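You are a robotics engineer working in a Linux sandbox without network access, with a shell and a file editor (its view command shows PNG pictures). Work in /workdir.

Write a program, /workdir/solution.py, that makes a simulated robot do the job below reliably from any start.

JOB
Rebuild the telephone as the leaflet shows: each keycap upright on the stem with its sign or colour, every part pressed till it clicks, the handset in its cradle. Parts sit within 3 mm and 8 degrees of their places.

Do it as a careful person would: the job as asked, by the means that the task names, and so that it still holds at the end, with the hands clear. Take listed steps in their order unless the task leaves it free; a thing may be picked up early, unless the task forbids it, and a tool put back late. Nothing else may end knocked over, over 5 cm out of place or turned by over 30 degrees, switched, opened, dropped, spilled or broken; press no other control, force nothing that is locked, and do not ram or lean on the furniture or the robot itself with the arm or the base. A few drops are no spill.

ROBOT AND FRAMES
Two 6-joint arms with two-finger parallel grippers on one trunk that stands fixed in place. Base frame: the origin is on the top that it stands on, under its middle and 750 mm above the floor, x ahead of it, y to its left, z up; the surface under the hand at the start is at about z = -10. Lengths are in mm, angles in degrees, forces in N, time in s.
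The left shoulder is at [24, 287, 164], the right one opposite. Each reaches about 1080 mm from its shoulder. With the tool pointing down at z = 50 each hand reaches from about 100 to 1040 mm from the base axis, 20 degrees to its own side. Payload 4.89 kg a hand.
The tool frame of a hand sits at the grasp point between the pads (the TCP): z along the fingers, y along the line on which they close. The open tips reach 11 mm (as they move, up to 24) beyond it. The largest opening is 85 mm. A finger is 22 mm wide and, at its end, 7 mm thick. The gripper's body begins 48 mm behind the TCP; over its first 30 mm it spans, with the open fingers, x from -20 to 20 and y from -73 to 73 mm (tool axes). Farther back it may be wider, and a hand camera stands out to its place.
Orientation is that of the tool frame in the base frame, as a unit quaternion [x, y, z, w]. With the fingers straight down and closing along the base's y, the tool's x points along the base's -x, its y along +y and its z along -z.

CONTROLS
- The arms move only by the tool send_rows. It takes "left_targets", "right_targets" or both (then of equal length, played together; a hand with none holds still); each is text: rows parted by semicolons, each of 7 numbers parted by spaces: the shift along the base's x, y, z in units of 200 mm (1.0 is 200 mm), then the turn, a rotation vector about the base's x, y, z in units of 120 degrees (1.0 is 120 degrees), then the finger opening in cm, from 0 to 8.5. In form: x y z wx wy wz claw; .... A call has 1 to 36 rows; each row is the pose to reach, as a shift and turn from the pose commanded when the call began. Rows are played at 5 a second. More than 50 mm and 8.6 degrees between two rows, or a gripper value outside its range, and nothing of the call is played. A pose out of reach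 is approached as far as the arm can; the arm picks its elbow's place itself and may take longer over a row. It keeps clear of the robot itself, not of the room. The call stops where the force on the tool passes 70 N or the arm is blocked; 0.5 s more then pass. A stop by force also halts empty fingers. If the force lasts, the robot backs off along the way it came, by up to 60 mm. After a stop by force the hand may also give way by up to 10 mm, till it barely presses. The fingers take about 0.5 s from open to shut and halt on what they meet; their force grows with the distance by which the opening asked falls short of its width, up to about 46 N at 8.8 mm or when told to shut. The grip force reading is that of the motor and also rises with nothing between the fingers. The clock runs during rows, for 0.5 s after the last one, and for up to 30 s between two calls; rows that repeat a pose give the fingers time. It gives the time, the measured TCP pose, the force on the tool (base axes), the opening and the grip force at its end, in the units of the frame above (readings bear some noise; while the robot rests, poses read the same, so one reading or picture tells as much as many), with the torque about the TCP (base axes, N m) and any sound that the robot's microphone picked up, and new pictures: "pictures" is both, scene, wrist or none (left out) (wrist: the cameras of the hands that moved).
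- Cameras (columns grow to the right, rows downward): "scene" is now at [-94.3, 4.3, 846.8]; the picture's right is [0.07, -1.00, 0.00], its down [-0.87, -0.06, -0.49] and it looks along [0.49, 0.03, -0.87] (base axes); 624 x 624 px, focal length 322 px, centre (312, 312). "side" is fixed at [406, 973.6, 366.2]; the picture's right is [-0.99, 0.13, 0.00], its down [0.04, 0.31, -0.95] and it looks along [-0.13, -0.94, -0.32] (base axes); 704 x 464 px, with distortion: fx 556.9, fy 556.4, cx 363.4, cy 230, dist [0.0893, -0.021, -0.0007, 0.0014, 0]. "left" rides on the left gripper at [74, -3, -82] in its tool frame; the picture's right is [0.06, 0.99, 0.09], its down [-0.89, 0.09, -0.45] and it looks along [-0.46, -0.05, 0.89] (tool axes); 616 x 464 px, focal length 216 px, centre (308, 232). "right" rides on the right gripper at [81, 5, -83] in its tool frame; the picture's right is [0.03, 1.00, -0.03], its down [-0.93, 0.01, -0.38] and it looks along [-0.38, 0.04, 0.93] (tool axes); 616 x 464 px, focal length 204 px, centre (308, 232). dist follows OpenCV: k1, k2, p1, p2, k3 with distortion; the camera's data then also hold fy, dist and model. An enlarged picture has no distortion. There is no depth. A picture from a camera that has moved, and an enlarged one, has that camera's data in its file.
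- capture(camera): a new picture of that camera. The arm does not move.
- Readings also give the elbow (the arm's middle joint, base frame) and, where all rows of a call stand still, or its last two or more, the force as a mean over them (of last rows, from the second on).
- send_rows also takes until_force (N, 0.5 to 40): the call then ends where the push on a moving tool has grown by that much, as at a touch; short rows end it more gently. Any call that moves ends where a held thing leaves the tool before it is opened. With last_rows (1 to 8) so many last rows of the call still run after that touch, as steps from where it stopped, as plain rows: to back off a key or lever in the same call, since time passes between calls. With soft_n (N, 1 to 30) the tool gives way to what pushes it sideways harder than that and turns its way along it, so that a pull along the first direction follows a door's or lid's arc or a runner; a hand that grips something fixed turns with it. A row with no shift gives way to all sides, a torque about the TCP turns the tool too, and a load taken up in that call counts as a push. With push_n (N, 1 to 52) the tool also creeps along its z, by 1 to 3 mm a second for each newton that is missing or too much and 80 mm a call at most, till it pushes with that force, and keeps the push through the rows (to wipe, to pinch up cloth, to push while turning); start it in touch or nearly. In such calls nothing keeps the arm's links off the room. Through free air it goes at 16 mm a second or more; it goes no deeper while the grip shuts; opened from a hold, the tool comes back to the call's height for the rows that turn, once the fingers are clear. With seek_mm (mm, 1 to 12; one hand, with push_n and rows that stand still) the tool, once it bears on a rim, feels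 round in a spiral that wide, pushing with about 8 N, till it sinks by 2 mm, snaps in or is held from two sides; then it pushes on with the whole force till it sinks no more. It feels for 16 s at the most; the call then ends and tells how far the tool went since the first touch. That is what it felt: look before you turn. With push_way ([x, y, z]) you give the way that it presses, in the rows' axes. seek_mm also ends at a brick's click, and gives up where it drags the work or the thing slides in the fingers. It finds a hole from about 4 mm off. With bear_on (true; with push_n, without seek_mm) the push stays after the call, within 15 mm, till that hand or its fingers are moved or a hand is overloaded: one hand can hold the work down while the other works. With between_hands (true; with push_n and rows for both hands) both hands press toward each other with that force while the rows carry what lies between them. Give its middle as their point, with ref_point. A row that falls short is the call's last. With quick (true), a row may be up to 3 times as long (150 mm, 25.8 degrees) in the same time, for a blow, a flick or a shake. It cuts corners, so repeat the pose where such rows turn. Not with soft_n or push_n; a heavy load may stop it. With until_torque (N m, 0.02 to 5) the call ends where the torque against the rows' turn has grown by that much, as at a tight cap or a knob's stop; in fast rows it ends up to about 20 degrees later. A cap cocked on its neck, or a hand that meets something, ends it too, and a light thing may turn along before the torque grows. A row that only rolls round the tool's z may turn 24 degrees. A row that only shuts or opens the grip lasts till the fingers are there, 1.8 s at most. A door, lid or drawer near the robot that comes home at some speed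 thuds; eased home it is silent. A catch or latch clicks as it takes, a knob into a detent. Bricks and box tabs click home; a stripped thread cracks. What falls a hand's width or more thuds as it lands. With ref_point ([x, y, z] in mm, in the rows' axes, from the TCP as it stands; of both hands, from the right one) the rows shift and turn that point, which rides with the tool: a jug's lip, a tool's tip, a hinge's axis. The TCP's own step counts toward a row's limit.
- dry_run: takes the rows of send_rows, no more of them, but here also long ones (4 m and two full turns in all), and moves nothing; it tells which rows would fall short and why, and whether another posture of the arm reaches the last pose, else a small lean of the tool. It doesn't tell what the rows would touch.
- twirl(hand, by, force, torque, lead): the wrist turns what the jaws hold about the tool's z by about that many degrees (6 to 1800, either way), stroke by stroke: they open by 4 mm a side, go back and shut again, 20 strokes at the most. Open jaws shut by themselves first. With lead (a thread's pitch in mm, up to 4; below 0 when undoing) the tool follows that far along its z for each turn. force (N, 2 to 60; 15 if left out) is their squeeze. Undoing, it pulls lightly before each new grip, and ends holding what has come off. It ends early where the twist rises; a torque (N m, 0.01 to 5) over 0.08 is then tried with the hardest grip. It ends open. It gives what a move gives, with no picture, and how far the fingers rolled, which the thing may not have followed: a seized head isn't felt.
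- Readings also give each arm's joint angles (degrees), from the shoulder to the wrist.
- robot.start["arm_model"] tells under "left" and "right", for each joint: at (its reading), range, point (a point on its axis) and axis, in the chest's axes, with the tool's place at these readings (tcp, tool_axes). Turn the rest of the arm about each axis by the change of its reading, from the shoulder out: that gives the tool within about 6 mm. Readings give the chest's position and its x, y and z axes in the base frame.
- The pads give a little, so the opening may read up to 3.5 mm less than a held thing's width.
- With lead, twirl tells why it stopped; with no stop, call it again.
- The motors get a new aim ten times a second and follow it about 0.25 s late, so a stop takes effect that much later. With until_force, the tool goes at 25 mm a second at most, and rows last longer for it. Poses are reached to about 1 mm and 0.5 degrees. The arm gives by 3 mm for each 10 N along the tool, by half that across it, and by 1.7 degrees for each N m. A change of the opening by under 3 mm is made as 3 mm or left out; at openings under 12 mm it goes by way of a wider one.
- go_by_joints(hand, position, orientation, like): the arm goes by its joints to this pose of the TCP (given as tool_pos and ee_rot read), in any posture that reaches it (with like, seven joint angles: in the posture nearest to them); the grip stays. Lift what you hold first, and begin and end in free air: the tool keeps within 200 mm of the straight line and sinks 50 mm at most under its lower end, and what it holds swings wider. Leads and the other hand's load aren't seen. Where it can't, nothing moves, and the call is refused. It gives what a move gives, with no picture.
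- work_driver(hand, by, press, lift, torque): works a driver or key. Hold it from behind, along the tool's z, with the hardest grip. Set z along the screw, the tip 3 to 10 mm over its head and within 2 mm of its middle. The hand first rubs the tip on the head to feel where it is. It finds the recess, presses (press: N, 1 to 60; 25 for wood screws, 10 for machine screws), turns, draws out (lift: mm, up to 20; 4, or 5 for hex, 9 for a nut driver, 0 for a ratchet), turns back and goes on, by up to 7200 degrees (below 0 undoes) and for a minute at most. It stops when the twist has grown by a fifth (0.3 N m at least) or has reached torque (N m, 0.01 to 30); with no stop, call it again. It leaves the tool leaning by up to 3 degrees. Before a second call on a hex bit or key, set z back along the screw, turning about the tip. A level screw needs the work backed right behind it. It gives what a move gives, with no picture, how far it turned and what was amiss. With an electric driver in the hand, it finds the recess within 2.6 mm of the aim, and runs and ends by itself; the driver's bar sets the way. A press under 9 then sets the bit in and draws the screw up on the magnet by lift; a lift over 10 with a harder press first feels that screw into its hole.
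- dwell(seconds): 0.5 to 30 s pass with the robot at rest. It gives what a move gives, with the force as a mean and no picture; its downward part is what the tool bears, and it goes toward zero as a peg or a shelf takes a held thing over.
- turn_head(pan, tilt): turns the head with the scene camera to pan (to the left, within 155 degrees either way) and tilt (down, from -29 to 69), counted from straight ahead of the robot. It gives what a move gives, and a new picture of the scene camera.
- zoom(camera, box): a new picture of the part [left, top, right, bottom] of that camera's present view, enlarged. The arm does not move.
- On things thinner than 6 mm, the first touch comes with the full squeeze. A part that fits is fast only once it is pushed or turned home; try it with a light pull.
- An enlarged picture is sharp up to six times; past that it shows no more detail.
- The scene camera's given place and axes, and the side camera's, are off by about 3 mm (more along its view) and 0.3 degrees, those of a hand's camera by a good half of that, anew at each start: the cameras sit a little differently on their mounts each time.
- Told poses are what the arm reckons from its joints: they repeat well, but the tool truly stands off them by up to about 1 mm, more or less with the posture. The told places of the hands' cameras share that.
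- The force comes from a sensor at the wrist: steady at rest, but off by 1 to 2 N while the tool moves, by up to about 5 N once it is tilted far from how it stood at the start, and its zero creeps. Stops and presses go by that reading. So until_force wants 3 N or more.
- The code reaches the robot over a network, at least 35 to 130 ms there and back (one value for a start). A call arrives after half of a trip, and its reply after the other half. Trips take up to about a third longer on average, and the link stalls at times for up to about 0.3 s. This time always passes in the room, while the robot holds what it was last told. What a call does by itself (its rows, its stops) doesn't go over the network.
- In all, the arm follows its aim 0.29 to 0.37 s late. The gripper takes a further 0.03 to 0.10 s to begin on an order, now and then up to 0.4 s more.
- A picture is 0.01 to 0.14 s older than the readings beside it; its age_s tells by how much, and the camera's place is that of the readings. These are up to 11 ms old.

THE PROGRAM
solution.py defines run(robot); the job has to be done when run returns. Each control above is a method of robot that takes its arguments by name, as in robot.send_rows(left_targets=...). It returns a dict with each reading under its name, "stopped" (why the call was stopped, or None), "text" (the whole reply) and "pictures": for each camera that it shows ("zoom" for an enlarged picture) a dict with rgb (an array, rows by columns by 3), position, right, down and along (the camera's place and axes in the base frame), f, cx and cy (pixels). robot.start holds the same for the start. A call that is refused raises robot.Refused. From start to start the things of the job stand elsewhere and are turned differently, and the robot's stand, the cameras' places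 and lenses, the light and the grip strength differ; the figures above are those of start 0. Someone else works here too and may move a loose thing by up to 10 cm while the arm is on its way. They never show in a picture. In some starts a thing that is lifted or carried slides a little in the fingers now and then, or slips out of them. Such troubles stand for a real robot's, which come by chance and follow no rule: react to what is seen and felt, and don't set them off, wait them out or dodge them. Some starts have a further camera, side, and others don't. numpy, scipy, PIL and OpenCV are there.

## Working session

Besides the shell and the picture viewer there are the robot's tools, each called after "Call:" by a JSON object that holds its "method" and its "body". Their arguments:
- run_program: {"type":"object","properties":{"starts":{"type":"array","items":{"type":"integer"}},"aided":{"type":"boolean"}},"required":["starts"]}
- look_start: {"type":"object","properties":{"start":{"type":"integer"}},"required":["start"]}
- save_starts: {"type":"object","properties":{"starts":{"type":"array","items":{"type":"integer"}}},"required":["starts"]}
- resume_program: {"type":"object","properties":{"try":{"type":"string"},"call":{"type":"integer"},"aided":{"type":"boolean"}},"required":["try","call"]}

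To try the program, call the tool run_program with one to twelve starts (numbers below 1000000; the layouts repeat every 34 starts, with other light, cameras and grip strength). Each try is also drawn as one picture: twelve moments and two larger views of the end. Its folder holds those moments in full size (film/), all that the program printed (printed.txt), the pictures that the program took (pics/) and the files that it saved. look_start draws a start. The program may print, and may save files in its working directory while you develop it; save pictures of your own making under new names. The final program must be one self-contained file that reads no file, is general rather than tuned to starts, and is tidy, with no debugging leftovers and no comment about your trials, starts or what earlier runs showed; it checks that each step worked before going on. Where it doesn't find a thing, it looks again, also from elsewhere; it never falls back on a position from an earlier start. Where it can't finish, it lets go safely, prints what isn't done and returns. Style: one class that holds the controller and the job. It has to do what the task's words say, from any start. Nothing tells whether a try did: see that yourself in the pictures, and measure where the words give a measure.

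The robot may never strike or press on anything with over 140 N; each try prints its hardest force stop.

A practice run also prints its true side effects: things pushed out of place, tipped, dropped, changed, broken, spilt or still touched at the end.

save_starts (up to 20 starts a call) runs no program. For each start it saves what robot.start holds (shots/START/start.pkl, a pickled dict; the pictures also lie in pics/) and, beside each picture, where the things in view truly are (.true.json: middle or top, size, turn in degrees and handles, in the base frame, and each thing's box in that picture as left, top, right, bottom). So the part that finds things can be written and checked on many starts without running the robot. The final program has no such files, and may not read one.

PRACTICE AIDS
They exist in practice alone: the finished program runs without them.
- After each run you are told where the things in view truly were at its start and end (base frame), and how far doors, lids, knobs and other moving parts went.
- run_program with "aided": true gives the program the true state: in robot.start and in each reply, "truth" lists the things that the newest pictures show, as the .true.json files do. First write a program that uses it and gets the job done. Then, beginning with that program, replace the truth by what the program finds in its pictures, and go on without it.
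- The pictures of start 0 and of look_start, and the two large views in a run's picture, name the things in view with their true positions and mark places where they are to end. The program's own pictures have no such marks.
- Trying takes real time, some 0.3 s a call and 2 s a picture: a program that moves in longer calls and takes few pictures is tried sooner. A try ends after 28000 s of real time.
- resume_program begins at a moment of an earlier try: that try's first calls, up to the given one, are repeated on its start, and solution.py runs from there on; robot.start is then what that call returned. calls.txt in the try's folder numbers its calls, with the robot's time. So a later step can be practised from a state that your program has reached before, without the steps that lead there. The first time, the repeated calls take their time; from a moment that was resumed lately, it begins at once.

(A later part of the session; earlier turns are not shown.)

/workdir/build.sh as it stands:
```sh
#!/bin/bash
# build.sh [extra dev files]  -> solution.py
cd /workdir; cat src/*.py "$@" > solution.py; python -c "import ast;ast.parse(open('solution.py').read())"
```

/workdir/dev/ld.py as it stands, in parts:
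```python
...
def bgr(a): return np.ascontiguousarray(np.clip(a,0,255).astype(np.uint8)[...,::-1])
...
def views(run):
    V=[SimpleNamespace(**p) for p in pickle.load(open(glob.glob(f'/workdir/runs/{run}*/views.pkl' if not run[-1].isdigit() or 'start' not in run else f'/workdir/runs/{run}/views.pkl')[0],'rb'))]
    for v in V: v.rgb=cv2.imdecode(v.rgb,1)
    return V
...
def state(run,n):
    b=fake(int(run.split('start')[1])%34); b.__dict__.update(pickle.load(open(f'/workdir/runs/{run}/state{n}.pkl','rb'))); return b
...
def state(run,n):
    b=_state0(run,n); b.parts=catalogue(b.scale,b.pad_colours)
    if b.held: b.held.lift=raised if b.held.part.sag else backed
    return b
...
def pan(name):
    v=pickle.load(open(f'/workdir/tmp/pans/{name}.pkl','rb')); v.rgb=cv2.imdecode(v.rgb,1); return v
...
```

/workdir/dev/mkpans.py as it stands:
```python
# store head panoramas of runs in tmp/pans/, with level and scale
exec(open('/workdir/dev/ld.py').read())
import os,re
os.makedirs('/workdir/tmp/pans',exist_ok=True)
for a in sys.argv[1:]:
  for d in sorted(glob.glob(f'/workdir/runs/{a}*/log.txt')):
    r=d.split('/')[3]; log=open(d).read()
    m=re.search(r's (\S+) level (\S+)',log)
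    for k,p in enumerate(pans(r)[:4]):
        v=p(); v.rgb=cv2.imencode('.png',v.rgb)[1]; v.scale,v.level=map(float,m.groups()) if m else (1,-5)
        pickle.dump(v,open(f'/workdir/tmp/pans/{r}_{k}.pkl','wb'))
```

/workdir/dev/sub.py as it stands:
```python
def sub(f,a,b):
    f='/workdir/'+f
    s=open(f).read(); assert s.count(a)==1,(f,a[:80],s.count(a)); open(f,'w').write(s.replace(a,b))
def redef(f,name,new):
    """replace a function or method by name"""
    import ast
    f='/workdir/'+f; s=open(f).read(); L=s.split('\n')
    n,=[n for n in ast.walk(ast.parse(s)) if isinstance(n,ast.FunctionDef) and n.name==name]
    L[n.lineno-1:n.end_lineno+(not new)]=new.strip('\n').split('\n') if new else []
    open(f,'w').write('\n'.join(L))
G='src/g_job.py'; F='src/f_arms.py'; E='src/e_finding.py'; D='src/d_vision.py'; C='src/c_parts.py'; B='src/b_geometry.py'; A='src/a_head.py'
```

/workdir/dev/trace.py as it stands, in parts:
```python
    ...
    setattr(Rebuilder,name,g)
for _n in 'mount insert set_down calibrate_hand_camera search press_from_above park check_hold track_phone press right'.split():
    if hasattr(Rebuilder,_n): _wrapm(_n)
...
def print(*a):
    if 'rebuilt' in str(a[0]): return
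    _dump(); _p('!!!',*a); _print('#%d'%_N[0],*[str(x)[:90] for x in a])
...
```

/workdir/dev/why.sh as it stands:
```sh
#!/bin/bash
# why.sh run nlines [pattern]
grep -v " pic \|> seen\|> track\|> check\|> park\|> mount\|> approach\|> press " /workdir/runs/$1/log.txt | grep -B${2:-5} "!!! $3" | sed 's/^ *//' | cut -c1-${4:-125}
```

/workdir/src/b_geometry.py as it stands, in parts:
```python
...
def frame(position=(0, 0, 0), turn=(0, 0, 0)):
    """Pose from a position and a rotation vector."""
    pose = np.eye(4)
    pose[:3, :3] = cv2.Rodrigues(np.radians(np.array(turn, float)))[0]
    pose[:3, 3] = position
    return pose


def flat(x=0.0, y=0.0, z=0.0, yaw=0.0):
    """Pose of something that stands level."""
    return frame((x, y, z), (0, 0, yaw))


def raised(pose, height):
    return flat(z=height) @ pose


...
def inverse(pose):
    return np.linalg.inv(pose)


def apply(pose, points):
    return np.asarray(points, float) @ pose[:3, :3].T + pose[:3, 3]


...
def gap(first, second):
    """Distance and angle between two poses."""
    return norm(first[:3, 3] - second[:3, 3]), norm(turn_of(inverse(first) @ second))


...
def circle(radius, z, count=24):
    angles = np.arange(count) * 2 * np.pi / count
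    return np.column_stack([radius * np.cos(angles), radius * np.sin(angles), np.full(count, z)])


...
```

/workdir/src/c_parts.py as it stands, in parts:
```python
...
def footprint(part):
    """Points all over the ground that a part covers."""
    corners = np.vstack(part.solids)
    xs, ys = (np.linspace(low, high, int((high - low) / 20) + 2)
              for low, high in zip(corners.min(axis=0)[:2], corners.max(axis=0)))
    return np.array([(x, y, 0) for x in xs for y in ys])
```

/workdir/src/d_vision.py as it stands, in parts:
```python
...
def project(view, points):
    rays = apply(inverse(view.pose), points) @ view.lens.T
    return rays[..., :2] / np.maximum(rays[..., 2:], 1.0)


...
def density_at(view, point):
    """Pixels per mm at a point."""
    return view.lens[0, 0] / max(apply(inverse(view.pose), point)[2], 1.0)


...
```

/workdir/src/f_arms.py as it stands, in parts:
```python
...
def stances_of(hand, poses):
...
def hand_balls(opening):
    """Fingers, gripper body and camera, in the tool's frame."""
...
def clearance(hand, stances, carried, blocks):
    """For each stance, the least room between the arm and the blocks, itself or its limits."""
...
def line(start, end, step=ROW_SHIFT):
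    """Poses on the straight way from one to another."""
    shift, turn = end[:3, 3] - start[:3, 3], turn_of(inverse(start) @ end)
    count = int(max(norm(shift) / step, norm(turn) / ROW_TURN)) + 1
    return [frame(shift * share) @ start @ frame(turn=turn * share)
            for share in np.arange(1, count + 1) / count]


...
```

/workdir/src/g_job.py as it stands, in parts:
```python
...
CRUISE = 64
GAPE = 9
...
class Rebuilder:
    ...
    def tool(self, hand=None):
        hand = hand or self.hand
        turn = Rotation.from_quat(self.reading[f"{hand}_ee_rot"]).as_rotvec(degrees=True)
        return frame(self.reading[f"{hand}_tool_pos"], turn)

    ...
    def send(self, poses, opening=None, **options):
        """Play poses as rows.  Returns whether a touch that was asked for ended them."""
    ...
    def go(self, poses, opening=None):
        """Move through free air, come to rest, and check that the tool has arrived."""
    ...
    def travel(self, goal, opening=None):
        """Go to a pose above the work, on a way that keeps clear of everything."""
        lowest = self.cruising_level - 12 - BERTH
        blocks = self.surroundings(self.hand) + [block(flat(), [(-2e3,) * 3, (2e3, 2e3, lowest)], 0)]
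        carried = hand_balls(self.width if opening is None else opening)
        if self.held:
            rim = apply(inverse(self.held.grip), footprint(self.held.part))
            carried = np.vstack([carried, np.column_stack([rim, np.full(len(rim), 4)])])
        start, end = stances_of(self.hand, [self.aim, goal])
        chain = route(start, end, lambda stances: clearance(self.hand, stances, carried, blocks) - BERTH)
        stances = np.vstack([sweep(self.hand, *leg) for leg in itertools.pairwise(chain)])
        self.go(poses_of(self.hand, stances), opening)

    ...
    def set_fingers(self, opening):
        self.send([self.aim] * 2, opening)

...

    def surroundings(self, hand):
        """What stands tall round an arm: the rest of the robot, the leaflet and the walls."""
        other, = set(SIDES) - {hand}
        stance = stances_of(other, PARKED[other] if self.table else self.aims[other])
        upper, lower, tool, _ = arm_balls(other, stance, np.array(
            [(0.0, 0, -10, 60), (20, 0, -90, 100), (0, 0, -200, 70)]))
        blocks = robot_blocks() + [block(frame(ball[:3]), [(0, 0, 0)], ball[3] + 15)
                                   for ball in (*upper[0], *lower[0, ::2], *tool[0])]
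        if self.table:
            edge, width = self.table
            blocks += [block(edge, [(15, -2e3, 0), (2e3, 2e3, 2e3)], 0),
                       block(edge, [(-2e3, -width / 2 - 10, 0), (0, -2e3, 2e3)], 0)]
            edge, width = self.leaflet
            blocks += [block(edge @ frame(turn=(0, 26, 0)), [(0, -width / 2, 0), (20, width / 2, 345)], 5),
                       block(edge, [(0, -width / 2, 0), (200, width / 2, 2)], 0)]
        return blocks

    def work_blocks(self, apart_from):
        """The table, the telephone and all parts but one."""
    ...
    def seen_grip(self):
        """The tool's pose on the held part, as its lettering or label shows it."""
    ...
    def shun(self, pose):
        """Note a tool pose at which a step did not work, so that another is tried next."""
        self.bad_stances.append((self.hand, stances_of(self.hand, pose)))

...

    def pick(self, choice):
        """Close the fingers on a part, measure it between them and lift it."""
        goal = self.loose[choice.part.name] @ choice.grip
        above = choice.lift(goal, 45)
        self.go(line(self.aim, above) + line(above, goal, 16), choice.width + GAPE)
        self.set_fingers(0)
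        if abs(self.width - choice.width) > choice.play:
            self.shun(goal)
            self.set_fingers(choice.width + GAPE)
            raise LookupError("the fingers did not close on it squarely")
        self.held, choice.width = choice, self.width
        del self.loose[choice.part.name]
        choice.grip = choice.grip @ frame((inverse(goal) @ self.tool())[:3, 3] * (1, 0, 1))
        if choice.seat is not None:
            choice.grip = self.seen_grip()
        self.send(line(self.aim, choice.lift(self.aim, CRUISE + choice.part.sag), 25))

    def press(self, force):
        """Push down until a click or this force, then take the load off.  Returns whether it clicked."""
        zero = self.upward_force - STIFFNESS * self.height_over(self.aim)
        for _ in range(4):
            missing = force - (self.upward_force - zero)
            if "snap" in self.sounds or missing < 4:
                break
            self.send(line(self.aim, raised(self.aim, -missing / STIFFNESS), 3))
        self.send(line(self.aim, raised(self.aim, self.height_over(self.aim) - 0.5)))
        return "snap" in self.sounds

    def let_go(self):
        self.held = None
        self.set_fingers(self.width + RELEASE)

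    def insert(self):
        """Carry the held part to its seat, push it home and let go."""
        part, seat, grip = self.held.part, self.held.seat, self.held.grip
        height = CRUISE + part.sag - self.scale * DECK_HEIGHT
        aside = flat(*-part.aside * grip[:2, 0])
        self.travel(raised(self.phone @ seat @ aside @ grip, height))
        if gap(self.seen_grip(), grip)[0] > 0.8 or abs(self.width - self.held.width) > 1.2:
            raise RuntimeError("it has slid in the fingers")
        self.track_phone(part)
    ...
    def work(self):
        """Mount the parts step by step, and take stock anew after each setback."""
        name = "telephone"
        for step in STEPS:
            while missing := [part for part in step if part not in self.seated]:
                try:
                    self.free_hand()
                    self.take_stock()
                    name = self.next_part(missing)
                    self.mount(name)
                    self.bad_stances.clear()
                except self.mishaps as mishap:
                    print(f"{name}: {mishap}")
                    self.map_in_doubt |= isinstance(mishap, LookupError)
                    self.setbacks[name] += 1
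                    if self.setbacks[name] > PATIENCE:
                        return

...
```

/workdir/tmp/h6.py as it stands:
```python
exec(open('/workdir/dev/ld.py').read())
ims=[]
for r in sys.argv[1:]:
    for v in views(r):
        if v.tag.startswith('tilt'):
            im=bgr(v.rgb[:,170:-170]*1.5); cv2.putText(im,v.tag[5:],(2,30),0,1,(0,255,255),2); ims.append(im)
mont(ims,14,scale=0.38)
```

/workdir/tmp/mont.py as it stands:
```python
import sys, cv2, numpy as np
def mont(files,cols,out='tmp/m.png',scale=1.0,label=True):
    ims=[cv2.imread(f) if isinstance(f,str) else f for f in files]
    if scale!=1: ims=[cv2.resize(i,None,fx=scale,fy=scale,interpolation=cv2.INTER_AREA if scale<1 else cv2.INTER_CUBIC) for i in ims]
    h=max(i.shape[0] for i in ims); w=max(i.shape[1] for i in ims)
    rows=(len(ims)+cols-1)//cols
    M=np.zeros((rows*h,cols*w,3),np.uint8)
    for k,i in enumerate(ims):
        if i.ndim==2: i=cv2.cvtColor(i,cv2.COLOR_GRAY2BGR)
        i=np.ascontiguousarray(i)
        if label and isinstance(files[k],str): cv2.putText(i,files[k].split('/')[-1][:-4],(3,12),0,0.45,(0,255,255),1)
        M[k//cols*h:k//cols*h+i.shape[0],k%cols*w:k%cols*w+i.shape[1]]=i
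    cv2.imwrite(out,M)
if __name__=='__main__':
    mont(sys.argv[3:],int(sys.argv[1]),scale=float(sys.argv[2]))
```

Call:
{"method": "run_program", "body": {"starts": [3], "aided": true}}

```text
start 3: the program ran to its end; ended at 81 s after 76 calls; force stops 0; side effects: tel handset is still touched; picture: runs/025_start3/film.png
truly, at the start (base frame, mm): telephone base middle [322.0, 10.0, 15.0], turned -95.0 degrees; washed handset middle [233.0, 432.0, 12.0], turned -65.0 degrees; one keycap middle [281.0, -230.0, 2.0], turned -86.0 degrees; two keycap middle [454.0, -244.0, 2.0], turned -18.0 degrees; three keycap middle [328.0, 150.0, 2.0], turned -174.0 degrees; four keycap middle [231.0, -127.0, 2.0], turned 85.0 degrees; five keycap middle [306.0, -157.0, 2.0], turned 20.0 degrees; six keycap middle [269.0, 164.0, 2.0], turned -162.0 degrees; seven keycap middle [113.0, -94.0, 2.0], turned -118.0 degrees; eight keycap middle [392.0, 293.0, 2.0], turned 47.0 degrees; nine keycap middle [174.0, -124.0, 2.0], turned 62.0 degrees; star keycap middle [127.0, 78.0, 2.0], turned -20.0 degrees; zero keycap middle [311.0, 203.0, 2.0], turned 47.0 degrees; hash keycap middle [227.0, 302.0, 2.0], turned -86.0 degrees; help keycap middle [149.0, 246.0, 2.0], turned -42.0 degrees; reception keycap middle [135.0, -46.0, 2.0], turned -111.0 degrees
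truly, at the end (base frame, mm): telephone base middle [322.0, 10.0, 15.0], turned -95.0 degrees; washed handset middle [235.0, 434.0, 141.0], turned -65.0 degrees; one keycap middle [281.0, -230.0, 2.0], turned -86.0 degrees; two keycap middle [454.0, -244.0, 2.0], turned -18.0 degrees; three keycap middle [328.0, 150.0, 2.0], turned -174.0 degrees; four keycap middle [231.0, -127.0, 2.0], turned 85.0 degrees; five keycap middle [306.0, -157.0, 2.0], turned 20.0 degrees; six keycap middle [269.0, 164.0, 2.0], turned -162.0 degrees; seven keycap middle [113.0, -94.0, 2.0], turned -118.0 degrees; eight keycap middle [392.0, 293.0, 2.0], turned 47.0 degrees; nine keycap middle [174.0, -124.0, 2.0], turned 62.0 degrees; star keycap middle [127.0, 78.0, 2.0], turned -20.0 degrees; zero keycap middle [311.0, 203.0, 2.0], turned 47.0 degrees; hash keycap middle [227.0, 302.0, 2.0], turned -86.0 degrees; help keycap middle [149.0, 246.0, 2.0], turned -42.0 degrees; reception keycap middle [135.0, -46.0, 2.0], turned -111.0 degrees
3 [0.2, 0.2, -0.9] [-0.02, 0.03, 0.01] 30.4
12 [-0.2, 0.2, -10.7] [0.13, -0.71, -0.05] 30.4
21 [2.2, -0.2, -11.1] [0.14, -0.78, 0.1] 30.4
30 [2.8, -2.8, -6.4] [0.01, -0.46, 0.24] 30.4
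39 [0.1, -2.3, -11.5] [0.02, -0.68, 0.2] 30.4
48 [0.5, -2.2, -9.7] [0.07, -0.6, 0.16] 30.4
57 [1.3, -2.5, -9.9] [0.04, -0.66, 0.21] 30.4
66 [2.9, -1.5, -6.4] [0.0, -0.5, 0.15] 30.4
75 [4.0, -1.9, -3.3] [-0.12, -0.4, 0.22] 30.4
84 [4.2, -3.1, -3.2] [-0.27, -0.4, 0.33] 30.4
93 [4.8, -3.8, -3.3] [-0.27, -0.42, 0.38] 30.8
102 [4.0, -3.9, -3.1] [-0.24, -0.41, 0.38] 30.8
111 [0.4, -0.1, -1.3] [0.01, 0.06, 0.0] 30.8
120 [0.3, 0.2, -1.0] [-0.02, 0.03, 0.0] 30.8
seated 0 t=81 real=60 cpu=6
```

```bash
cd /workdir && sed -i 's/mont(ims,9,scale=0.55)/mont(ims,14,scale=0.38)/' tmp/h6.py; python tmp/h6.py 025_start3
```

```text
(no output)
```

View /workdir/tmp/m.png

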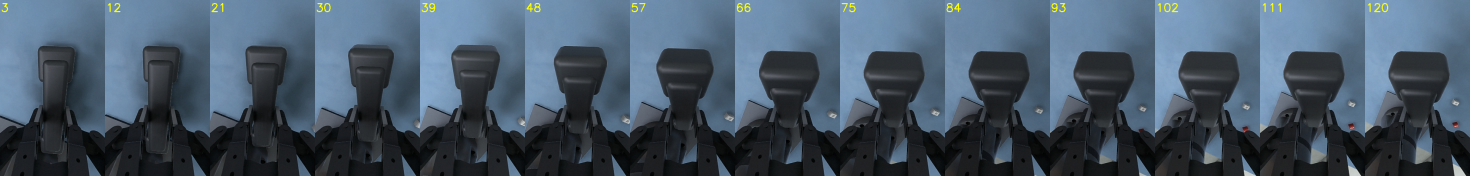

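```bash
cd /workdir && grep -A14 "#281 " runs/022_start7/log.txt | cut -c1-420 | grep -v "> "; grep "< survey" runs/022_start7/log.txt | tail -1 | cut -c1-700; cat > tmp/h8.py <<'E'
exec(open('/workdir/dev/ld.py').read())
V=views('022_start7'); v=[v for v in V if v.n==285][0]
b=state('022_start7',278)
T=raised(v.tool,-64); st=stances_of('right',T); print(st)
print(clearance('right',st,hand_balls(19),b.surroundings('right')),clearance('right',st,hand_balls(19),b.work_blocks('0')[1:]))
E
python tmp/h8.py
```

```text
      #281 t=407.0 r n=5 [139.4, -120.4, 22.6] F [-0.6, -0.1, 0.6] w 19.2  stopped in row 5 (right hand): the force on the tool passed its limit at 70 N (the readings are from after the stop); the commanded pose is now the measured one {'stopped in row 5 (right hand)': 'the force on the tool passed its limit at 70 N (the readings are from after the stop); the commanded pose is now the measured one'}
      #282 t=409.5 r n=2 [139.5, -120.7, 23.5] F [0.4, 0.4, 0.5] w 23.3   
      #283 t=411.0 r n=3 [139.6, -120.7, 88.0] F [0.6, -0.5, 0.2] w 23.3   
      #284 t=412.6 r n=3 [140.0, -120.0, 87.6] F [0.4, -0.6, 0.3] w 28.1   
      pic 69 #285
      read_key 0 (139.8 -120.3 -6.1|-90.5) 0.991
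  < approach right w 19.3 lean -0 cost 0.8 direct True
      #286 t=415.0 r n=6 [139.6, -120.5, 23.2] F [-0.1, -0.2, 0.4] w 28.1   
      #287 t=416.4 r n=2 [139.8, -120.1, 23.9] F [-0.4, 0.1, 1.2] w 19.2   
      pic 70 #288
  < seen_grip (-0.4 -0.3 30.0|-89.5) d0.5
  < survey phone (308.6 -54.1 28.3|-90.0) s 1.073 missing [] {'face plate': '(307.6 -468.9 -6.1|74.1)', 'handset': '(240.1 353.6 -6.1|170.3)', 'knob': '(354.5 -296.6 -6.1|-129.8)', '#': '(454.2 -165.7 -6.1|159.1)', '*': '(322.1 234.6 -6.1|61.9)', '4': '(207.4 198.6 -6.1|107.4)', '3': '(437.6 160.4 -6.1|53.3)', '5': '(94.2 -245.6 -6.1|-40.2)', '6': '(103.8 -131.6 -6.1|-11.5)', '9': '(339.6 -238.1 -6.1|133.0)', '8': '(112.1 -67.3 -6.1|-89.5)', '1': '(297.5 183.8 -6.1|-152.4)', '7': '(321.7 385.4 -6.1|93.8)', '0': '(131.6 228.6 -6.1|-128.3)', 'hook cap': '(235.5 -211.2 -6.1|-97.4)'}
[[ 49.49 280.73  23.6    0.16   0.01 -49.83]]
[48.65] [26.07]
```

```bash
cd /workdir && cat > tmp/e.py <<'E'
exec(open('dev/sub.py').read())
sub(G,"""        carried = hand_balls(self.width if opening is None else opening)
        if self.held:
            rim = apply(inverse(self.held.grip), footprint(self.held.part))
            carried = np.vstack([carried, np.column_stack([rim, np.full(len(rim), 4)])])
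""","""        carried = self.carried_balls(self.width if opening is None else opening)
""")
sub(G,"""    def surroundings(self, hand):""",'''    def carried_balls(self, opening):
        """The hand and what it holds, in the tool's frame."""
        if not self.held:
            return hand_balls(opening)
        spots = apply(inverse(self.held.grip), footprint(self.held.part))
        return np.vstack([hand_balls(opening), np.column_stack([spots, np.full(len(spots), 4)])])

    def surroundings(self, hand):''')
redef(G,'pick','''
    def pick(self, choice):
        """Close the fingers on a part, measure it between them and lift it."""
        part = choice.part
        goal = self.loose[part.name] @ choice.grip
        above, near = (choice.lift(goal, height) for height in (45, part.height - part.hold + 5))
        self.go(line(self.aim, above) + line(above, near, 16), choice.width + GAPE)
        if self.send(line(self.aim, goal, 5) + [goal], until_force=8):
            self.shun(goal)
            raise LookupError("the fingers came down on something")
        self.set_fingers(0)
        if abs(self.width - choice.width) > choice.play:
            self.shun(goal)
            self.set_fingers(choice.width + GAPE)
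            raise LookupError("the fingers did not close on it squarely")
        self.held, choice.width = choice, self.width
        del self.loose[part.name]
        choice.grip = choice.grip @ frame((inverse(goal) @ self.tool())[:3, 3] * (1, 0, 1))
        if choice.seat is not None:
            choice.grip = self.seen_grip()
        self.lift()

    def lift(self):
        """Raise the held part, after the least shift that brings it out from under the robot."""
        tall, low = self.surroundings(self.hand), self.work_blocks(None)[1:]
        heights = np.linspace(15, CRUISE + self.held.part.sag, 8)
        carried = self.carried_balls(self.width)

        def cost(start):
            stances = stances_of(self.hand, [start, *(self.held.lift(start, height) for height in heights)])
            return (gap(start, self.aim)[0] / 5
                    + max(8 - clearance(self.hand, stances[1:], carried, tall).min(), 0)
                    + max(-clearance(self.hand, stances[:1], carried, low)[0], 0))

        shifts = [(0, 0, 0), *np.vstack([circle(radius, 1.5, 8) for radius in (10, 20, 30, 45)])]
        start = min((flat(*shift) @ self.aim for shift in shifts), key=cost)
        if gap(start, self.aim)[0] > 1:
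            self.send(line(self.aim, start, 10))
        self.send(line(self.aim, self.held.lift(self.aim, heights[-1]), 25))
''')
sub(G,"""                    self.map_in_doubt |= isinstance(mishap, LookupError)
                    self.setbacks[name] += 1
""","""                    self.setbacks[name] += 1
                    self.map_in_doubt |= isinstance(mishap, LookupError) or self.setbacks[name] > 1
""")
sub('dev/trace.py',"track_phone press right","track_phone press lift")
E
python tmp/e.py; ./build.sh dev/trace.py; rm -rf runs/023* runs/024* runs/025* runs/022*/pics
```

```text
(no output)
```

Call:
{"method": "run_program", "body": {"starts": [34,35,36,37,38,45,47,50], "aided": true}}

```text
start 34: the program ran to its end; ended at 550 s after 364 calls; force stops 0; side effects: none; picture: runs/026_start34/film.png
truly, at the start (base frame, mm): telephone base middle [316.0, 115.0, 10.0], turned -87.0 degrees; washed handset middle [453.0, 411.0, 7.0], turned -177.0 degrees; one keycap middle [259.0, 357.0, -3.0], turned 57.0 degrees; two keycap middle [171.0, 416.0, -3.0], turned -175.0 degrees; three keycap middle [411.0, -35.0, -3.0], turned -83.0 degrees; four keycap middle [196.0, 345.0, -3.0], turned 63.0 degrees; five keycap middle [179.0, 114.0, -3.0], turned -23.0 degrees; six keycap middle [467.0, -46.0, -3.0], turned -5.0 degrees; seven keycap middle [279.0, -202.0, -3.0], turned 145.0 degrees; eight keycap middle [138.0, 22.0, -3.0], turned -39.0 degrees; nine keycap middle [284.0, 315.0, -3.0], turned -89.0 degrees; star keycap middle [151.0, 288.0, -3.0], turned 52.0 degrees; zero keycap middle [267.0, -29.0, -3.0], turned -37.0 degrees; hash keycap middle [330.0, 447.0, -3.0], turned 140.0 degrees; help keycap middle [224.0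, -44.0, -3.0], turned -146.0 degrees; reception keycap middle [96.0, 242.0, -3.0], turned -123.0 degrees
truly, at the end (base frame, mm): telephone base middle [314.0, 110.0, 10.0], turned -86.0 degrees; washed handset middle [309.0, 182.0, 39.0], turned 94.0 degrees; one keycap middle [312.0, 105.0, 29.0], turned -86.0 degrees; two keycap middle [314.0, 73.0, 29.0], turned -87.0 degrees; three keycap middle [317.0, 41.0, 29.0], turned -86.0 degrees; four keycap middle [287.0, 103.0, 29.0], turned -86.0 degrees; five keycap middle [289.0, 71.0, 29.0], turned -87.0 degrees; six keycap middle [291.0, 39.0, 29.0], turned -87.0 degrees; seven keycap middle [261.0, 101.0, 29.0], turned -86.0 degrees; eight keycap middle [264.0, 69.0, 29.0], turned -85.0 degrees; nine keycap middle [266.0, 37.0, 29.0], turned -86.0 degrees; star keycap middle [236.0, 99.0, 29.0], turned -87.0 degrees; hash keycap middle [240.0, 36.0, 29.0], turned -86.0 degrees; help keycap middle [371.0, 119.0, 29.0], turned -86.0 degrees; reception keycap middle [373.0, 91.0, 29.0], turned -86.0 degrees; housekeeping keycap middle [375.0, 63.0, 29.0], turned -86.0 degrees
seated 20 t=550 real=491 cpu=29

start 35: the program ran to its end; ended at 513 s after 367 calls; force stops 0; side effects: none; picture: runs/026_start35/film.png
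truly, at the start (base frame, mm): telephone base middle [326.0, -39.0, 12.0], turned -93.0 degrees; washed handset middle [463.0, 354.0, 9.0], turned 13.0 degrees; one keycap middle [130.0, 114.0, -1.0], turned 158.0 degrees; two keycap middle [155.0, 241.0, -1.0], turned 23.0 degrees; three keycap middle [422.0, -272.0, -1.0], turned 48.0 degrees; four keycap middle [94.0, -159.0, -1.0], turned -72.0 degrees; five keycap middle [104.0, 306.0, -1.0], turned 179.0 degrees; six keycap middle [254.0, 230.0, -1.0], turned -124.0 degrees; seven keycap middle [211.0, 130.0, -1.0], turned 114.0 degrees; eight keycap middle [445.0, 125.0, -1.0], turned -131.0 degrees; nine keycap middle [417.0, -217.0, -1.0], turned -135.0 degrees; star keycap middle [95.0, 213.0, -1.0], turned 123.0 degrees; zero keycap middle [260.0, 164.0, -1.0], turned -30.0 degrees; hash keycap middle [226.0, -232.0, -1.0], turned 46.0 degrees; help keycap middle [166.0, -38.0, -1.0], turned -109.0 degrees; reception keycap middle [367.0, 159.0, -1.0], turned -133.0 degrees
truly, at the end (base frame, mm): telephone base middle [325.0, -41.0, 12.0], turned -92.0 degrees; washed handset middle [328.0, 27.0, 39.0], turned -93.0 degrees; one keycap middle [323.0, -46.0, 29.0], turned -92.0 degrees; two keycap middle [322.0, -76.0, 29.0], turned -93.0 degrees; three keycap middle [320.0, -106.0, 29.0], turned -93.0 degrees; four keycap middle [299.0, -45.0, 29.0], turned -93.0 degrees; five keycap middle [298.0, -75.0, 29.0], turned -93.0 degrees; six keycap middle [297.0, -105.0, 29.0], turned -92.0 degrees; seven keycap middle [275.0, -44.0, 29.0], turned -92.0 degrees; eight keycap middle [274.0, -74.0, 29.0], turned -92.0 degrees; nine keycap middle [273.0, -104.0, 29.0], turned -94.0 degrees; star keycap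 middle [251.0, -43.0, 29.0], turned -92.0 degrees; zero keycap middle [250.0, -73.0, 29.0], turned -92.0 degrees; hash keycap middle [249.0, -103.0, 29.0], turned -93.0 degrees; help keycap middle [380.0, -39.0, 29.0], turned -92.0 degrees; reception keycap middle [379.0, -65.0, 29.0], turned -93.0 degrees
#296 face plate: it has slid in the fingers
seated 20 t=513 real=459 cpu=24

start 36: the program ran to its end; ended at 613 s after 397 calls; force stops 0; side effects: none; picture: runs/026_start36/film.png
truly, at the start (base frame, mm): telephone base middle [303.0, 148.0, 15.0], turned -92.0 degrees; washed handset middle [264.0, 585.0, 12.0], turned 135.0 degrees; one keycap middle [322.0, 383.0, 2.0], turned -46.0 degrees; two keycap middle [435.0, -100.0, 2.0], turned 133.0 degrees; three keycap middle [122.0, 116.0, 2.0], turned -45.0 degrees; four keycap middle [199.0, -111.0, 2.0], turned -64.0 degrees; five keycap middle [110.0, 285.0, 2.0], turned -55.0 degrees; six keycap middle [152.0, 339.0, 2.0], turned -111.0 degrees; seven keycap middle [305.0, -65.0, 2.0], turned -98.0 degrees; eight keycap middle [67.0, 159.0, 2.0], turned 158.0 degrees; nine keycap middle [196.0, 426.0, 2.0], turned 82.0 degrees; star keycap middle [34.0, -97.0, 2.0], turned -63.0 degrees; zero keycap middle [266.0, 396.0, 2.0], turned 119.0 degrees; hash keycap middle [436.0, -322.0, 2.0], turned 104.0 degrees; help keycap middle [318.0, 448.0, 2.0], turned 15.0 degrees; reception keycap middle [424.0, 290.0, 2.0], turned -86.0 degrees
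truly, at the end (base frame, mm): telephone base middle [306.0, 148.0, 15.0], turned -92.0 degrees; washed handset middle [309.0, 215.0, 42.0], turned 89.0 degrees; one keycap middle [304.0, 143.0, 32.0], turned -91.0 degrees; two keycap middle [303.0, 113.0, 32.0], turned -91.0 degrees; three keycap middle [303.0, 83.0, 32.0], turned -92.0 degrees; four keycap middle [280.0, 144.0, 32.0], turned -91.0 degrees; five keycap middle [280.0, 114.0, 32.0], turned -94.0 degrees; six keycap middle [279.0, 84.0, 32.0], turned -91.0 degrees; seven keycap middle [257.0, 144.0, 32.0], turned -91.0 degrees; eight keycap middle [256.0, 115.0, 32.0], turned -91.0 degrees; nine keycap middle [255.0, 85.0, 32.0], turned -91.0 degrees; star keycap middle [233.0, 145.0, 32.0], turned -94.0 degrees; zero keycap middle [232.0, 115.0, 32.0], turned -92.0 degrees; hash keycap middle [231.0, 85.0, 32.0], turned -92.0 degrees; help keycap middle [360.0, 151.0, 32.0], turned -92.0 degrees; reception keycap middle [360.0, 125.0, 32.0], turned -92.0 degrees
#362 handset: it has slipped out of the fingers
seated 20 t=613 real=535 cpu=34

start 37: the program ran to its end; ended at 556 s after 620 calls; force stops 0; side effects: none; picture: runs/026_start37/film.png
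truly, at the start (base frame, mm): telephone base middle [322.0, 10.0, 15.0], turned -95.0 degrees; washed handset middle [233.0, 432.0, 12.0], turned -65.0 degrees; one keycap middle [281.0, -230.0, 2.0], turned -86.0 degrees; two keycap middle [454.0, -244.0, 2.0], turned -18.0 degrees; three keycap middle [328.0, 150.0, 2.0], turned -174.0 degrees; four keycap middle [231.0, -127.0, 2.0], turned 85.0 degrees; five keycap middle [306.0, -157.0, 2.0], turned 20.0 degrees; six keycap middle [269.0, 164.0, 2.0], turned -162.0 degrees; seven keycap middle [113.0, -94.0, 2.0], turned -118.0 degrees; eight keycap middle [392.0, 293.0, 2.0], turned 47.0 degrees; nine keycap middle [174.0, -124.0, 2.0], turned 62.0 degrees; star keycap middle [127.0, 78.0, 2.0], turned -20.0 degrees; zero keycap middle [311.0, 203.0, 2.0], turned 47.0 degrees; hash keycap middle [227.0, 302.0, 2.0], turned -86.0 degrees; help keycap middle [149.0, 246.0, 2.0], turned -42.0 degrees; reception keycap middle [135.0, -46.0, 2.0], turned -111.0 degrees
truly, at the end (base frame, mm): telephone base middle [322.0, 10.0, 15.0], turned -95.0 degrees; washed handset middle [233.0, 432.0, 12.0], turned -65.0 degrees; one keycap middle [281.0, -230.0, 2.0], turned -86.0 degrees; two keycap middle [454.0, -244.0, 2.0], turned -18.0 degrees; three keycap middle [328.0, 150.0, 2.0], turned -174.0 degrees; four keycap middle [231.0, -127.0, 2.0], turned 85.0 degrees; five keycap middle [306.0, -157.0, 2.0], turned 20.0 degrees; six keycap middle [269.0, 164.0, 2.0], turned -162.0 degrees; seven keycap middle [113.0, -94.0, 2.0], turned -118.0 degrees; eight keycap middle [392.0, 293.0, 2.0], turned 47.0 degrees; nine keycap middle [174.0, -124.0, 2.0], turned 62.0 degrees; star keycap middle [127.0, 78.0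, 2.0], turned -20.0 degrees; zero keycap middle [311.0, 203.0, 2.0], turned 47.0 degrees; hash keycap middle [227.0, 302.0, 2.0], turned -86.0 degrees; help keycap middle [159.0, 260.0, 3.0], turned 8.0 degrees; reception keycap middle [375.0, -16.0, 33.0], turned -95.0 degrees
#65 HELP: it has slipped out of the fingers
#90 MAID: the fingers did not close on it squarely
#247 HELP: it is nowhere to be seen
#371 HELP: it is nowhere to be seen
#495 HELP: it is nowhere to be seen
#619 HELP: it is nowhere to be seen
#620 Not mounted: HELP, 1, 2, 3, 4, 5, 6, 7, 8, 9, *, 0, #, face plate, knob, hook cap, handset
seated 3 t=556 real=582 cpu=135

start 38: the program ran to its end; ended at 547 s after 365 calls; force stops 0; side effects: none; picture: runs/026_start38/film.png
truly, at the start (base frame, mm): telephone base middle [297.0, 10.0, 16.0], turned 15.0 degrees; washed handset middle [231.0, 369.0, 13.0], turned -91.0 degrees; one keycap middle [256.0, -358.0, 2.0], turned -78.0 degrees; two keycap middle [431.0, -270.0, 2.0], turned -143.0 degrees; three keycap middle [247.0, 199.0, 2.0], turned 23.0 degrees; four keycap middle [429.0, 263.0, 2.0], turned 129.0 degrees; five keycap middle [224.0, 148.0, 2.0], turned -175.0 degrees; six keycap middle [197.0, 256.0, 2.0], turned -19.0 degrees; seven keycap middle [153.0, -46.0, 2.0], turned -128.0 degrees; eight keycap middle [150.0, -155.0, 2.0], turned 68.0 degrees; nine keycap middle [393.0, 181.0, 2.0], turned -7.0 degrees; star keycap middle [321.0, -205.0, 2.0], turned 50.0 degrees; zero keycap middle [310.0, -170.0, 2.0], turned -43.0 degrees; hash keycap middle [135.0, 19.0, 2.0], turned -82.0 degrees; help keycap middle [11.0, 99.0, 2.0], turned -15.0 degrees; reception keycap middle [169.0, 206.0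, 2.0], turned 48.0 degrees
truly, at the end (base frame, mm): telephone base middle [298.0, 10.0, 16.0], turned 14.0 degrees; washed handset middle [226.0, -8.0, 46.0], turned -166.0 degrees; one keycap middle [303.0, 9.0, 35.0], turned 16.0 degrees; two keycap middle [336.0, 17.0, 35.0], turned 13.0 degrees; three keycap middle [368.0, 25.0, 35.0], turned 14.0 degrees; four keycap middle [310.0, -17.0, 35.0], turned 14.0 degrees; five keycap middle [342.0, -9.0, 35.0], turned 14.0 degrees; six keycap middle [374.0, -1.0, 35.0], turned 14.0 degrees; seven keycap middle [316.0, -42.0, 35.0], turned 14.0 degrees; eight keycap middle [348.0, -35.0, 35.0], turned 14.0 degrees; nine keycap middle [380.0, -27.0, 35.0], turned 14.0 degrees; star keycap middle [322.0, -68.0, 35.0], turned 13.0 degrees; zero keycap middle [354.0, -60.0, 35.0], turned 14.0 degrees; hash keycap middle [387.0, -52.0, 35.0], turned 14.0 degrees; help keycap middle [279.0, 67.0, 35.0], turned 11.0 degrees; reception keycap middle [307.0, 74.0, 35.0], turned 14.0 degrees
seated 20 t=547 real=470 cpu=25

start 45: the program ran to its end; ended at 556 s after 370 calls; force stops 0; side effects: none; picture: runs/026_start45/film.png
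truly, at the start (base frame, mm): telephone base middle [358.0, -83.0, 12.0], turned -81.0 degrees; washed handset middle [467.0, 244.0, 9.0], turned 52.0 degrees; one keycap middle [491.0, -398.0, -1.0], turned -180.0 degrees; two keycap middle [204.0, -327.0, -1.0], turned 74.0 degrees; three keycap middle [330.0, 397.0, -1.0], turned 119.0 degrees; four keycap middle [106.0, -3.0, -1.0], turned -143.0 degrees; five keycap middle [290.0, 280.0, -1.0], turned -82.0 degrees; six keycap middle [154.0, -118.0, -1.0], turned 25.0 degrees; seven keycap middle [102.0, -108.0, -1.0], turned 133.0 degrees; eight keycap middle [271.0, 111.0, -1.0], turned -133.0 degrees; nine keycap middle [271.0, -244.0, -1.0], turned -32.0 degrees; star keycap middle [313.0, -599.0, -1.0], turned -34.0 degrees; zero keycap middle [197.0, -261.0, -1.0], turned -34.0 degrees; hash keycap middle [119.0, 165.0, -1.0], turned -173.0 degrees; help keycap middle [121.0, -310.0, -1.0], turned -52.0 degrees; reception keycap middle [204.0, -120.0, -1.0], turned -144.0 degrees
truly, at the end (base frame, mm): telephone base middle [357.0, -84.0, 12.0], turned -81.0 degrees; washed handset middle [347.0, -14.0, 40.0], turned 99.0 degrees; one keycap middle [356.0, -89.0, 30.0], turned -81.0 degrees; two keycap middle [361.0, -120.0, 30.0], turned -81.0 degrees; three keycap middle [366.0, -151.0, 30.0], turned -81.0 degrees; four keycap middle [331.0, -93.0, 30.0], turned -81.0 degrees; five keycap middle [336.0, -124.0, 30.0], turned -81.0 degrees; six keycap middle [341.0, -155.0, 30.0], turned -80.0 degrees; seven keycap middle [307.0, -97.0, 30.0], turned -81.0 degrees; eight keycap middle [312.0, -128.0, 30.0], turned -81.0 degrees; nine keycap middle [317.0, -159.0, 30.0], turned -81.0 degrees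; star keycap middle [282.0, -101.0, 30.0], turned -82.0 degrees; zero keycap middle [287.0, -132.0, 30.0], turned -81.0 degrees; hash keycap middle [292.0, -163.0, 30.0], turned -82.0 degrees; help keycap middle [413.0, -70.0, 30.0], turned -81.0 degrees; reception keycap middle [417.0, -97.0, 30.0], turned -81.0 degrees
seated 20 t=556 real=480 cpu=27

start 47: the program ran to its end; ended at 540 s after 374 calls; force stops 0; side effects: none; picture: runs/026_start47/film.png
truly, at the start (base frame, mm): telephone base middle [313.0, -24.0, 13.0], turned -94.0 degrees; washed handset middle [318.0, 361.0, 9.0], turned -56.0 degrees; one keycap middle [434.0, 206.0, -2.0], turned -156.0 degrees; two keycap middle [436.0, 130.0, -2.0], turned 70.0 degrees; three keycap middle [266.0, -232.0, -2.0], turned 140.0 degrees; four keycap middle [185.0, 370.0, -2.0], turned 174.0 degrees; five keycap middle [255.0, 195.0, -2.0], turned 137.0 degrees; six keycap middle [329.0, 146.0, -2.0], turned -19.0 degrees; seven keycap middle [52.0, 110.0, -2.0], turned 6.0 degrees; eight keycap middle [207.0, -415.0, -2.0], turned 127.0 degrees; nine keycap middle [107.0, -107.0, -2.0], turned 174.0 degrees; star keycap middle [77.0, 43.0, -2.0], turned -80.0 degrees; zero keycap middle [397.0, -207.0, -2.0], turned 79.0 degrees; hash keycap middle [451.0, -196.0, -2.0], turned -98.0 degrees; help keycap middle [26.0, -121.0, -2.0], turned -109.0 degrees; reception keycap middle [218.0, -206.0, -2.0], turned 98.0 degrees
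truly, at the end (base frame, mm): telephone base middle [313.0, -25.0, 13.0], turned -94.0 degrees; washed handset middle [319.0, 51.0, 43.0], turned -93.0 degrees; one keycap middle [310.0, -30.0, 32.0], turned -94.0 degrees; two keycap middle [308.0, -64.0, 32.0], turned -94.0 degrees; three keycap middle [306.0, -98.0, 32.0], turned -94.0 degrees; four keycap middle [283.0, -28.0, 32.0], turned -94.0 degrees; five keycap middle [281.0, -62.0, 32.0], turned -95.0 degrees; six keycap middle [279.0, -96.0, 32.0], turned -93.0 degrees; seven keycap middle [256.0, -26.0, 32.0], turned -93.0 degrees; eight keycap middle [254.0, -60.0, 32.0], turned -94.0 degrees; nine keycap middle [252.0, -94.0, 32.0], turned -95.0 degrees; star keycap middle [229.0, -24.0, 32.0], turned -95.0 degrees; zero keycap middle [227.0, -58.0, 32.0], turned -94.0 degrees; hash keycap middle [225.0, -92.0, 32.0], turned -94.0 degrees; help keycap middle [375.0, -24.0, 32.0], turned -94.0 degrees; reception keycap middle [373.0, -53.0, 32.0], turned -94.0 degrees
seated 20 t=540 real=490 cpu=31

start 50: the program ran to its end; ended at 561 s after 356 calls; force stops 0; side effects: none; picture: runs/026_start50/film.png
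truly, at the start (base frame, mm): telephone base middle [194.0, 90.0, 16.0], turned -179.0 degrees; washed handset middle [373.0, 443.0, 13.0], turned 85.0 degrees; one keycap middle [443.0, 20.0, 3.0], turned 162.0 degrees; two keycap middle [149.0, 277.0, 3.0], turned 113.0 degrees; three keycap middle [331.0, 88.0, 3.0], turned 79.0 degrees; four keycap middle [278.0, 564.0, 3.0], turned -127.0 degrees; five keycap middle [462.0, 518.0, 3.0], turned 77.0 degrees; six keycap middle [432.0, -66.0, 3.0], turned 142.0 degrees; seven keycap middle [356.0, 145.0, 3.0], turned -11.0 degrees; star keycap middle [391.0, 317.0, 3.0], turned 115.0 degrees; zero keycap middle [210.0, 360.0, 3.0], turned 136.0 degrees; hash keycap middle [336.0, 196.0, 3.0], turned 120.0 degrees; help keycap middle [22.0, -110.0, 3.0], turned 46.0 degrees; reception keycap middle [393.0, 162.0, 3.0], turned 16.0 degrees; housekeeping keycap middle [309.0, -197.0, 3.0], turned -142.0 degrees; room service keycap middle [118.0, -111.0, 3.0], turned 109.0 degrees
truly, at the end (base frame, mm): telephone base middle [191.0, 91.0, 16.0], turned -179.0 degrees; washed handset middle [260.0, 92.0, 44.0], turned 1.0 degrees; one keycap middle [186.0, 93.0, 34.0], turned -178.0 degrees; two keycap middle [155.0, 93.0, 34.0], turned -179.0 degrees; three keycap middle [125.0, 92.0, 34.0], turned -179.0 degrees; four keycap middle [186.0, 118.0, 34.0], turned -179.0 degrees; five keycap middle [155.0, 117.0, 34.0], turned -180.0 degrees; six keycap middle [124.0, 117.0, 34.0], turned -178.0 degrees; seven keycap middle [186.0, 142.0, 34.0], turned -179.0 degrees; star keycap middle [185.0, 167.0, 34.0], turned -179.0 degrees; zero keycap middle [154.0, 166.0, 34.0], turned -180.0 degrees; hash keycap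 middle [123.0, 166.0, 34.0], turned -179.0 degrees; help keycap middle [197.0, 35.0, 34.0], turned -179.0 degrees; reception keycap middle [170.0, 35.0, 34.0], turned -179.0 degrees; housekeeping keycap middle [143.0, 35.0, 34.0], turned -179.0 degrees; room service keycap middle [116.0, 34.0, 34.0], turned -179.0 degrees
seated 20 t=561 real=494 cpu=29
```

```bash
cd /workdir && python dev/mkpans.py 026; dev/why.sh 026_start37 6 "HELP: it has"; dev/why.sh 026_start36 5 "handset";  dev/why.sh 021_start11 5 "2: it has"; cat > tmp/t1.py <<'E'
exec(open('/workdir/dev/ld.py').read())
p=np.array([159,260,3.]); ims=[]
for v in [pan('026_start37_1')]+[v for v in views('026_start37') if 130<v.n<250]:
    u=project(v,p); r=int(22*density_at(v,p))
    if (u>r/2).all() and (u<np.array(v.rgb.shape[1::-1])-r/2).all():
        ims.append(cv2.resize(cv2.getRectSubPix(bgr(v.rgb*1.3),(2*r,2*r),tuple(map(float,u))),(240,240)))
mont(ims[:6],6)
E
python tmp/t1.py
```

```text
#61 t=81.8 r n=5 [149.9, 246.7, 37.7] F [0.1, 0.1, 0.0] w 23.2   
#62 t=83.2 r n=4 [149.6, 245.8, 23.8] F [-0.4, 0.0, 0.1] w 23.2   
#63 t=84.5 r n=2 [149.6, 245.8, 23.9] F [-0.1, 0.4, 0.4] w 13.1   
< seen_grip (-0.2 0.3 27.5|-0.0) d0.3
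> lift
#65 t=86.0 r n=3 [149.4, 246.3, 88.4] F [-0.4, 0.2, -0.7] w 0.0  stopped in row 3 (right hand): the held thing left the tool;
!!! HELP: it has slipped out of the fingers
#360 t=562.4 l n=6 [263.4, 584.6, 35.3] F [0.4, 0.3, 0.2] w 38.9   
#361 t=563.7 l n=2 [263.4, 584.6, 35.3] F [0.2, -1.2, 3.6] w 29.9   
< seen_grip (-0.5 0.0 39.3|90.0) d0.0
> lift
#362 t=565.5 l n=5 [263.5, 584.6, 157.5] F [0.0, -0.1, 0.0] w 0.0  stopped in row 5 (left hand): the held thing left the tool
!!! handset: it has slipped out of the fingers
> pick
#144 t=202.3 l n=6 [204.2, -326.2, 21.0] F [-0.2, -0.1, 0.3] w 26.4   
#145 t=203.6 l n=2 [204.2, -326.3, 21.3] F [-0.4, -0.3, 1.2] w 17.7   
< seen_grip (0.2 -0.4 28.1|-90.0) d0.4
#147 t=205.0 l n=3 [204.6, -326.2, 85.6] F [-0.5, -0.7, -0.6] w 0.0  stopped in row 3 (left hand): the held thing left the to
!!! 2: it has slipped out of the fingers
```

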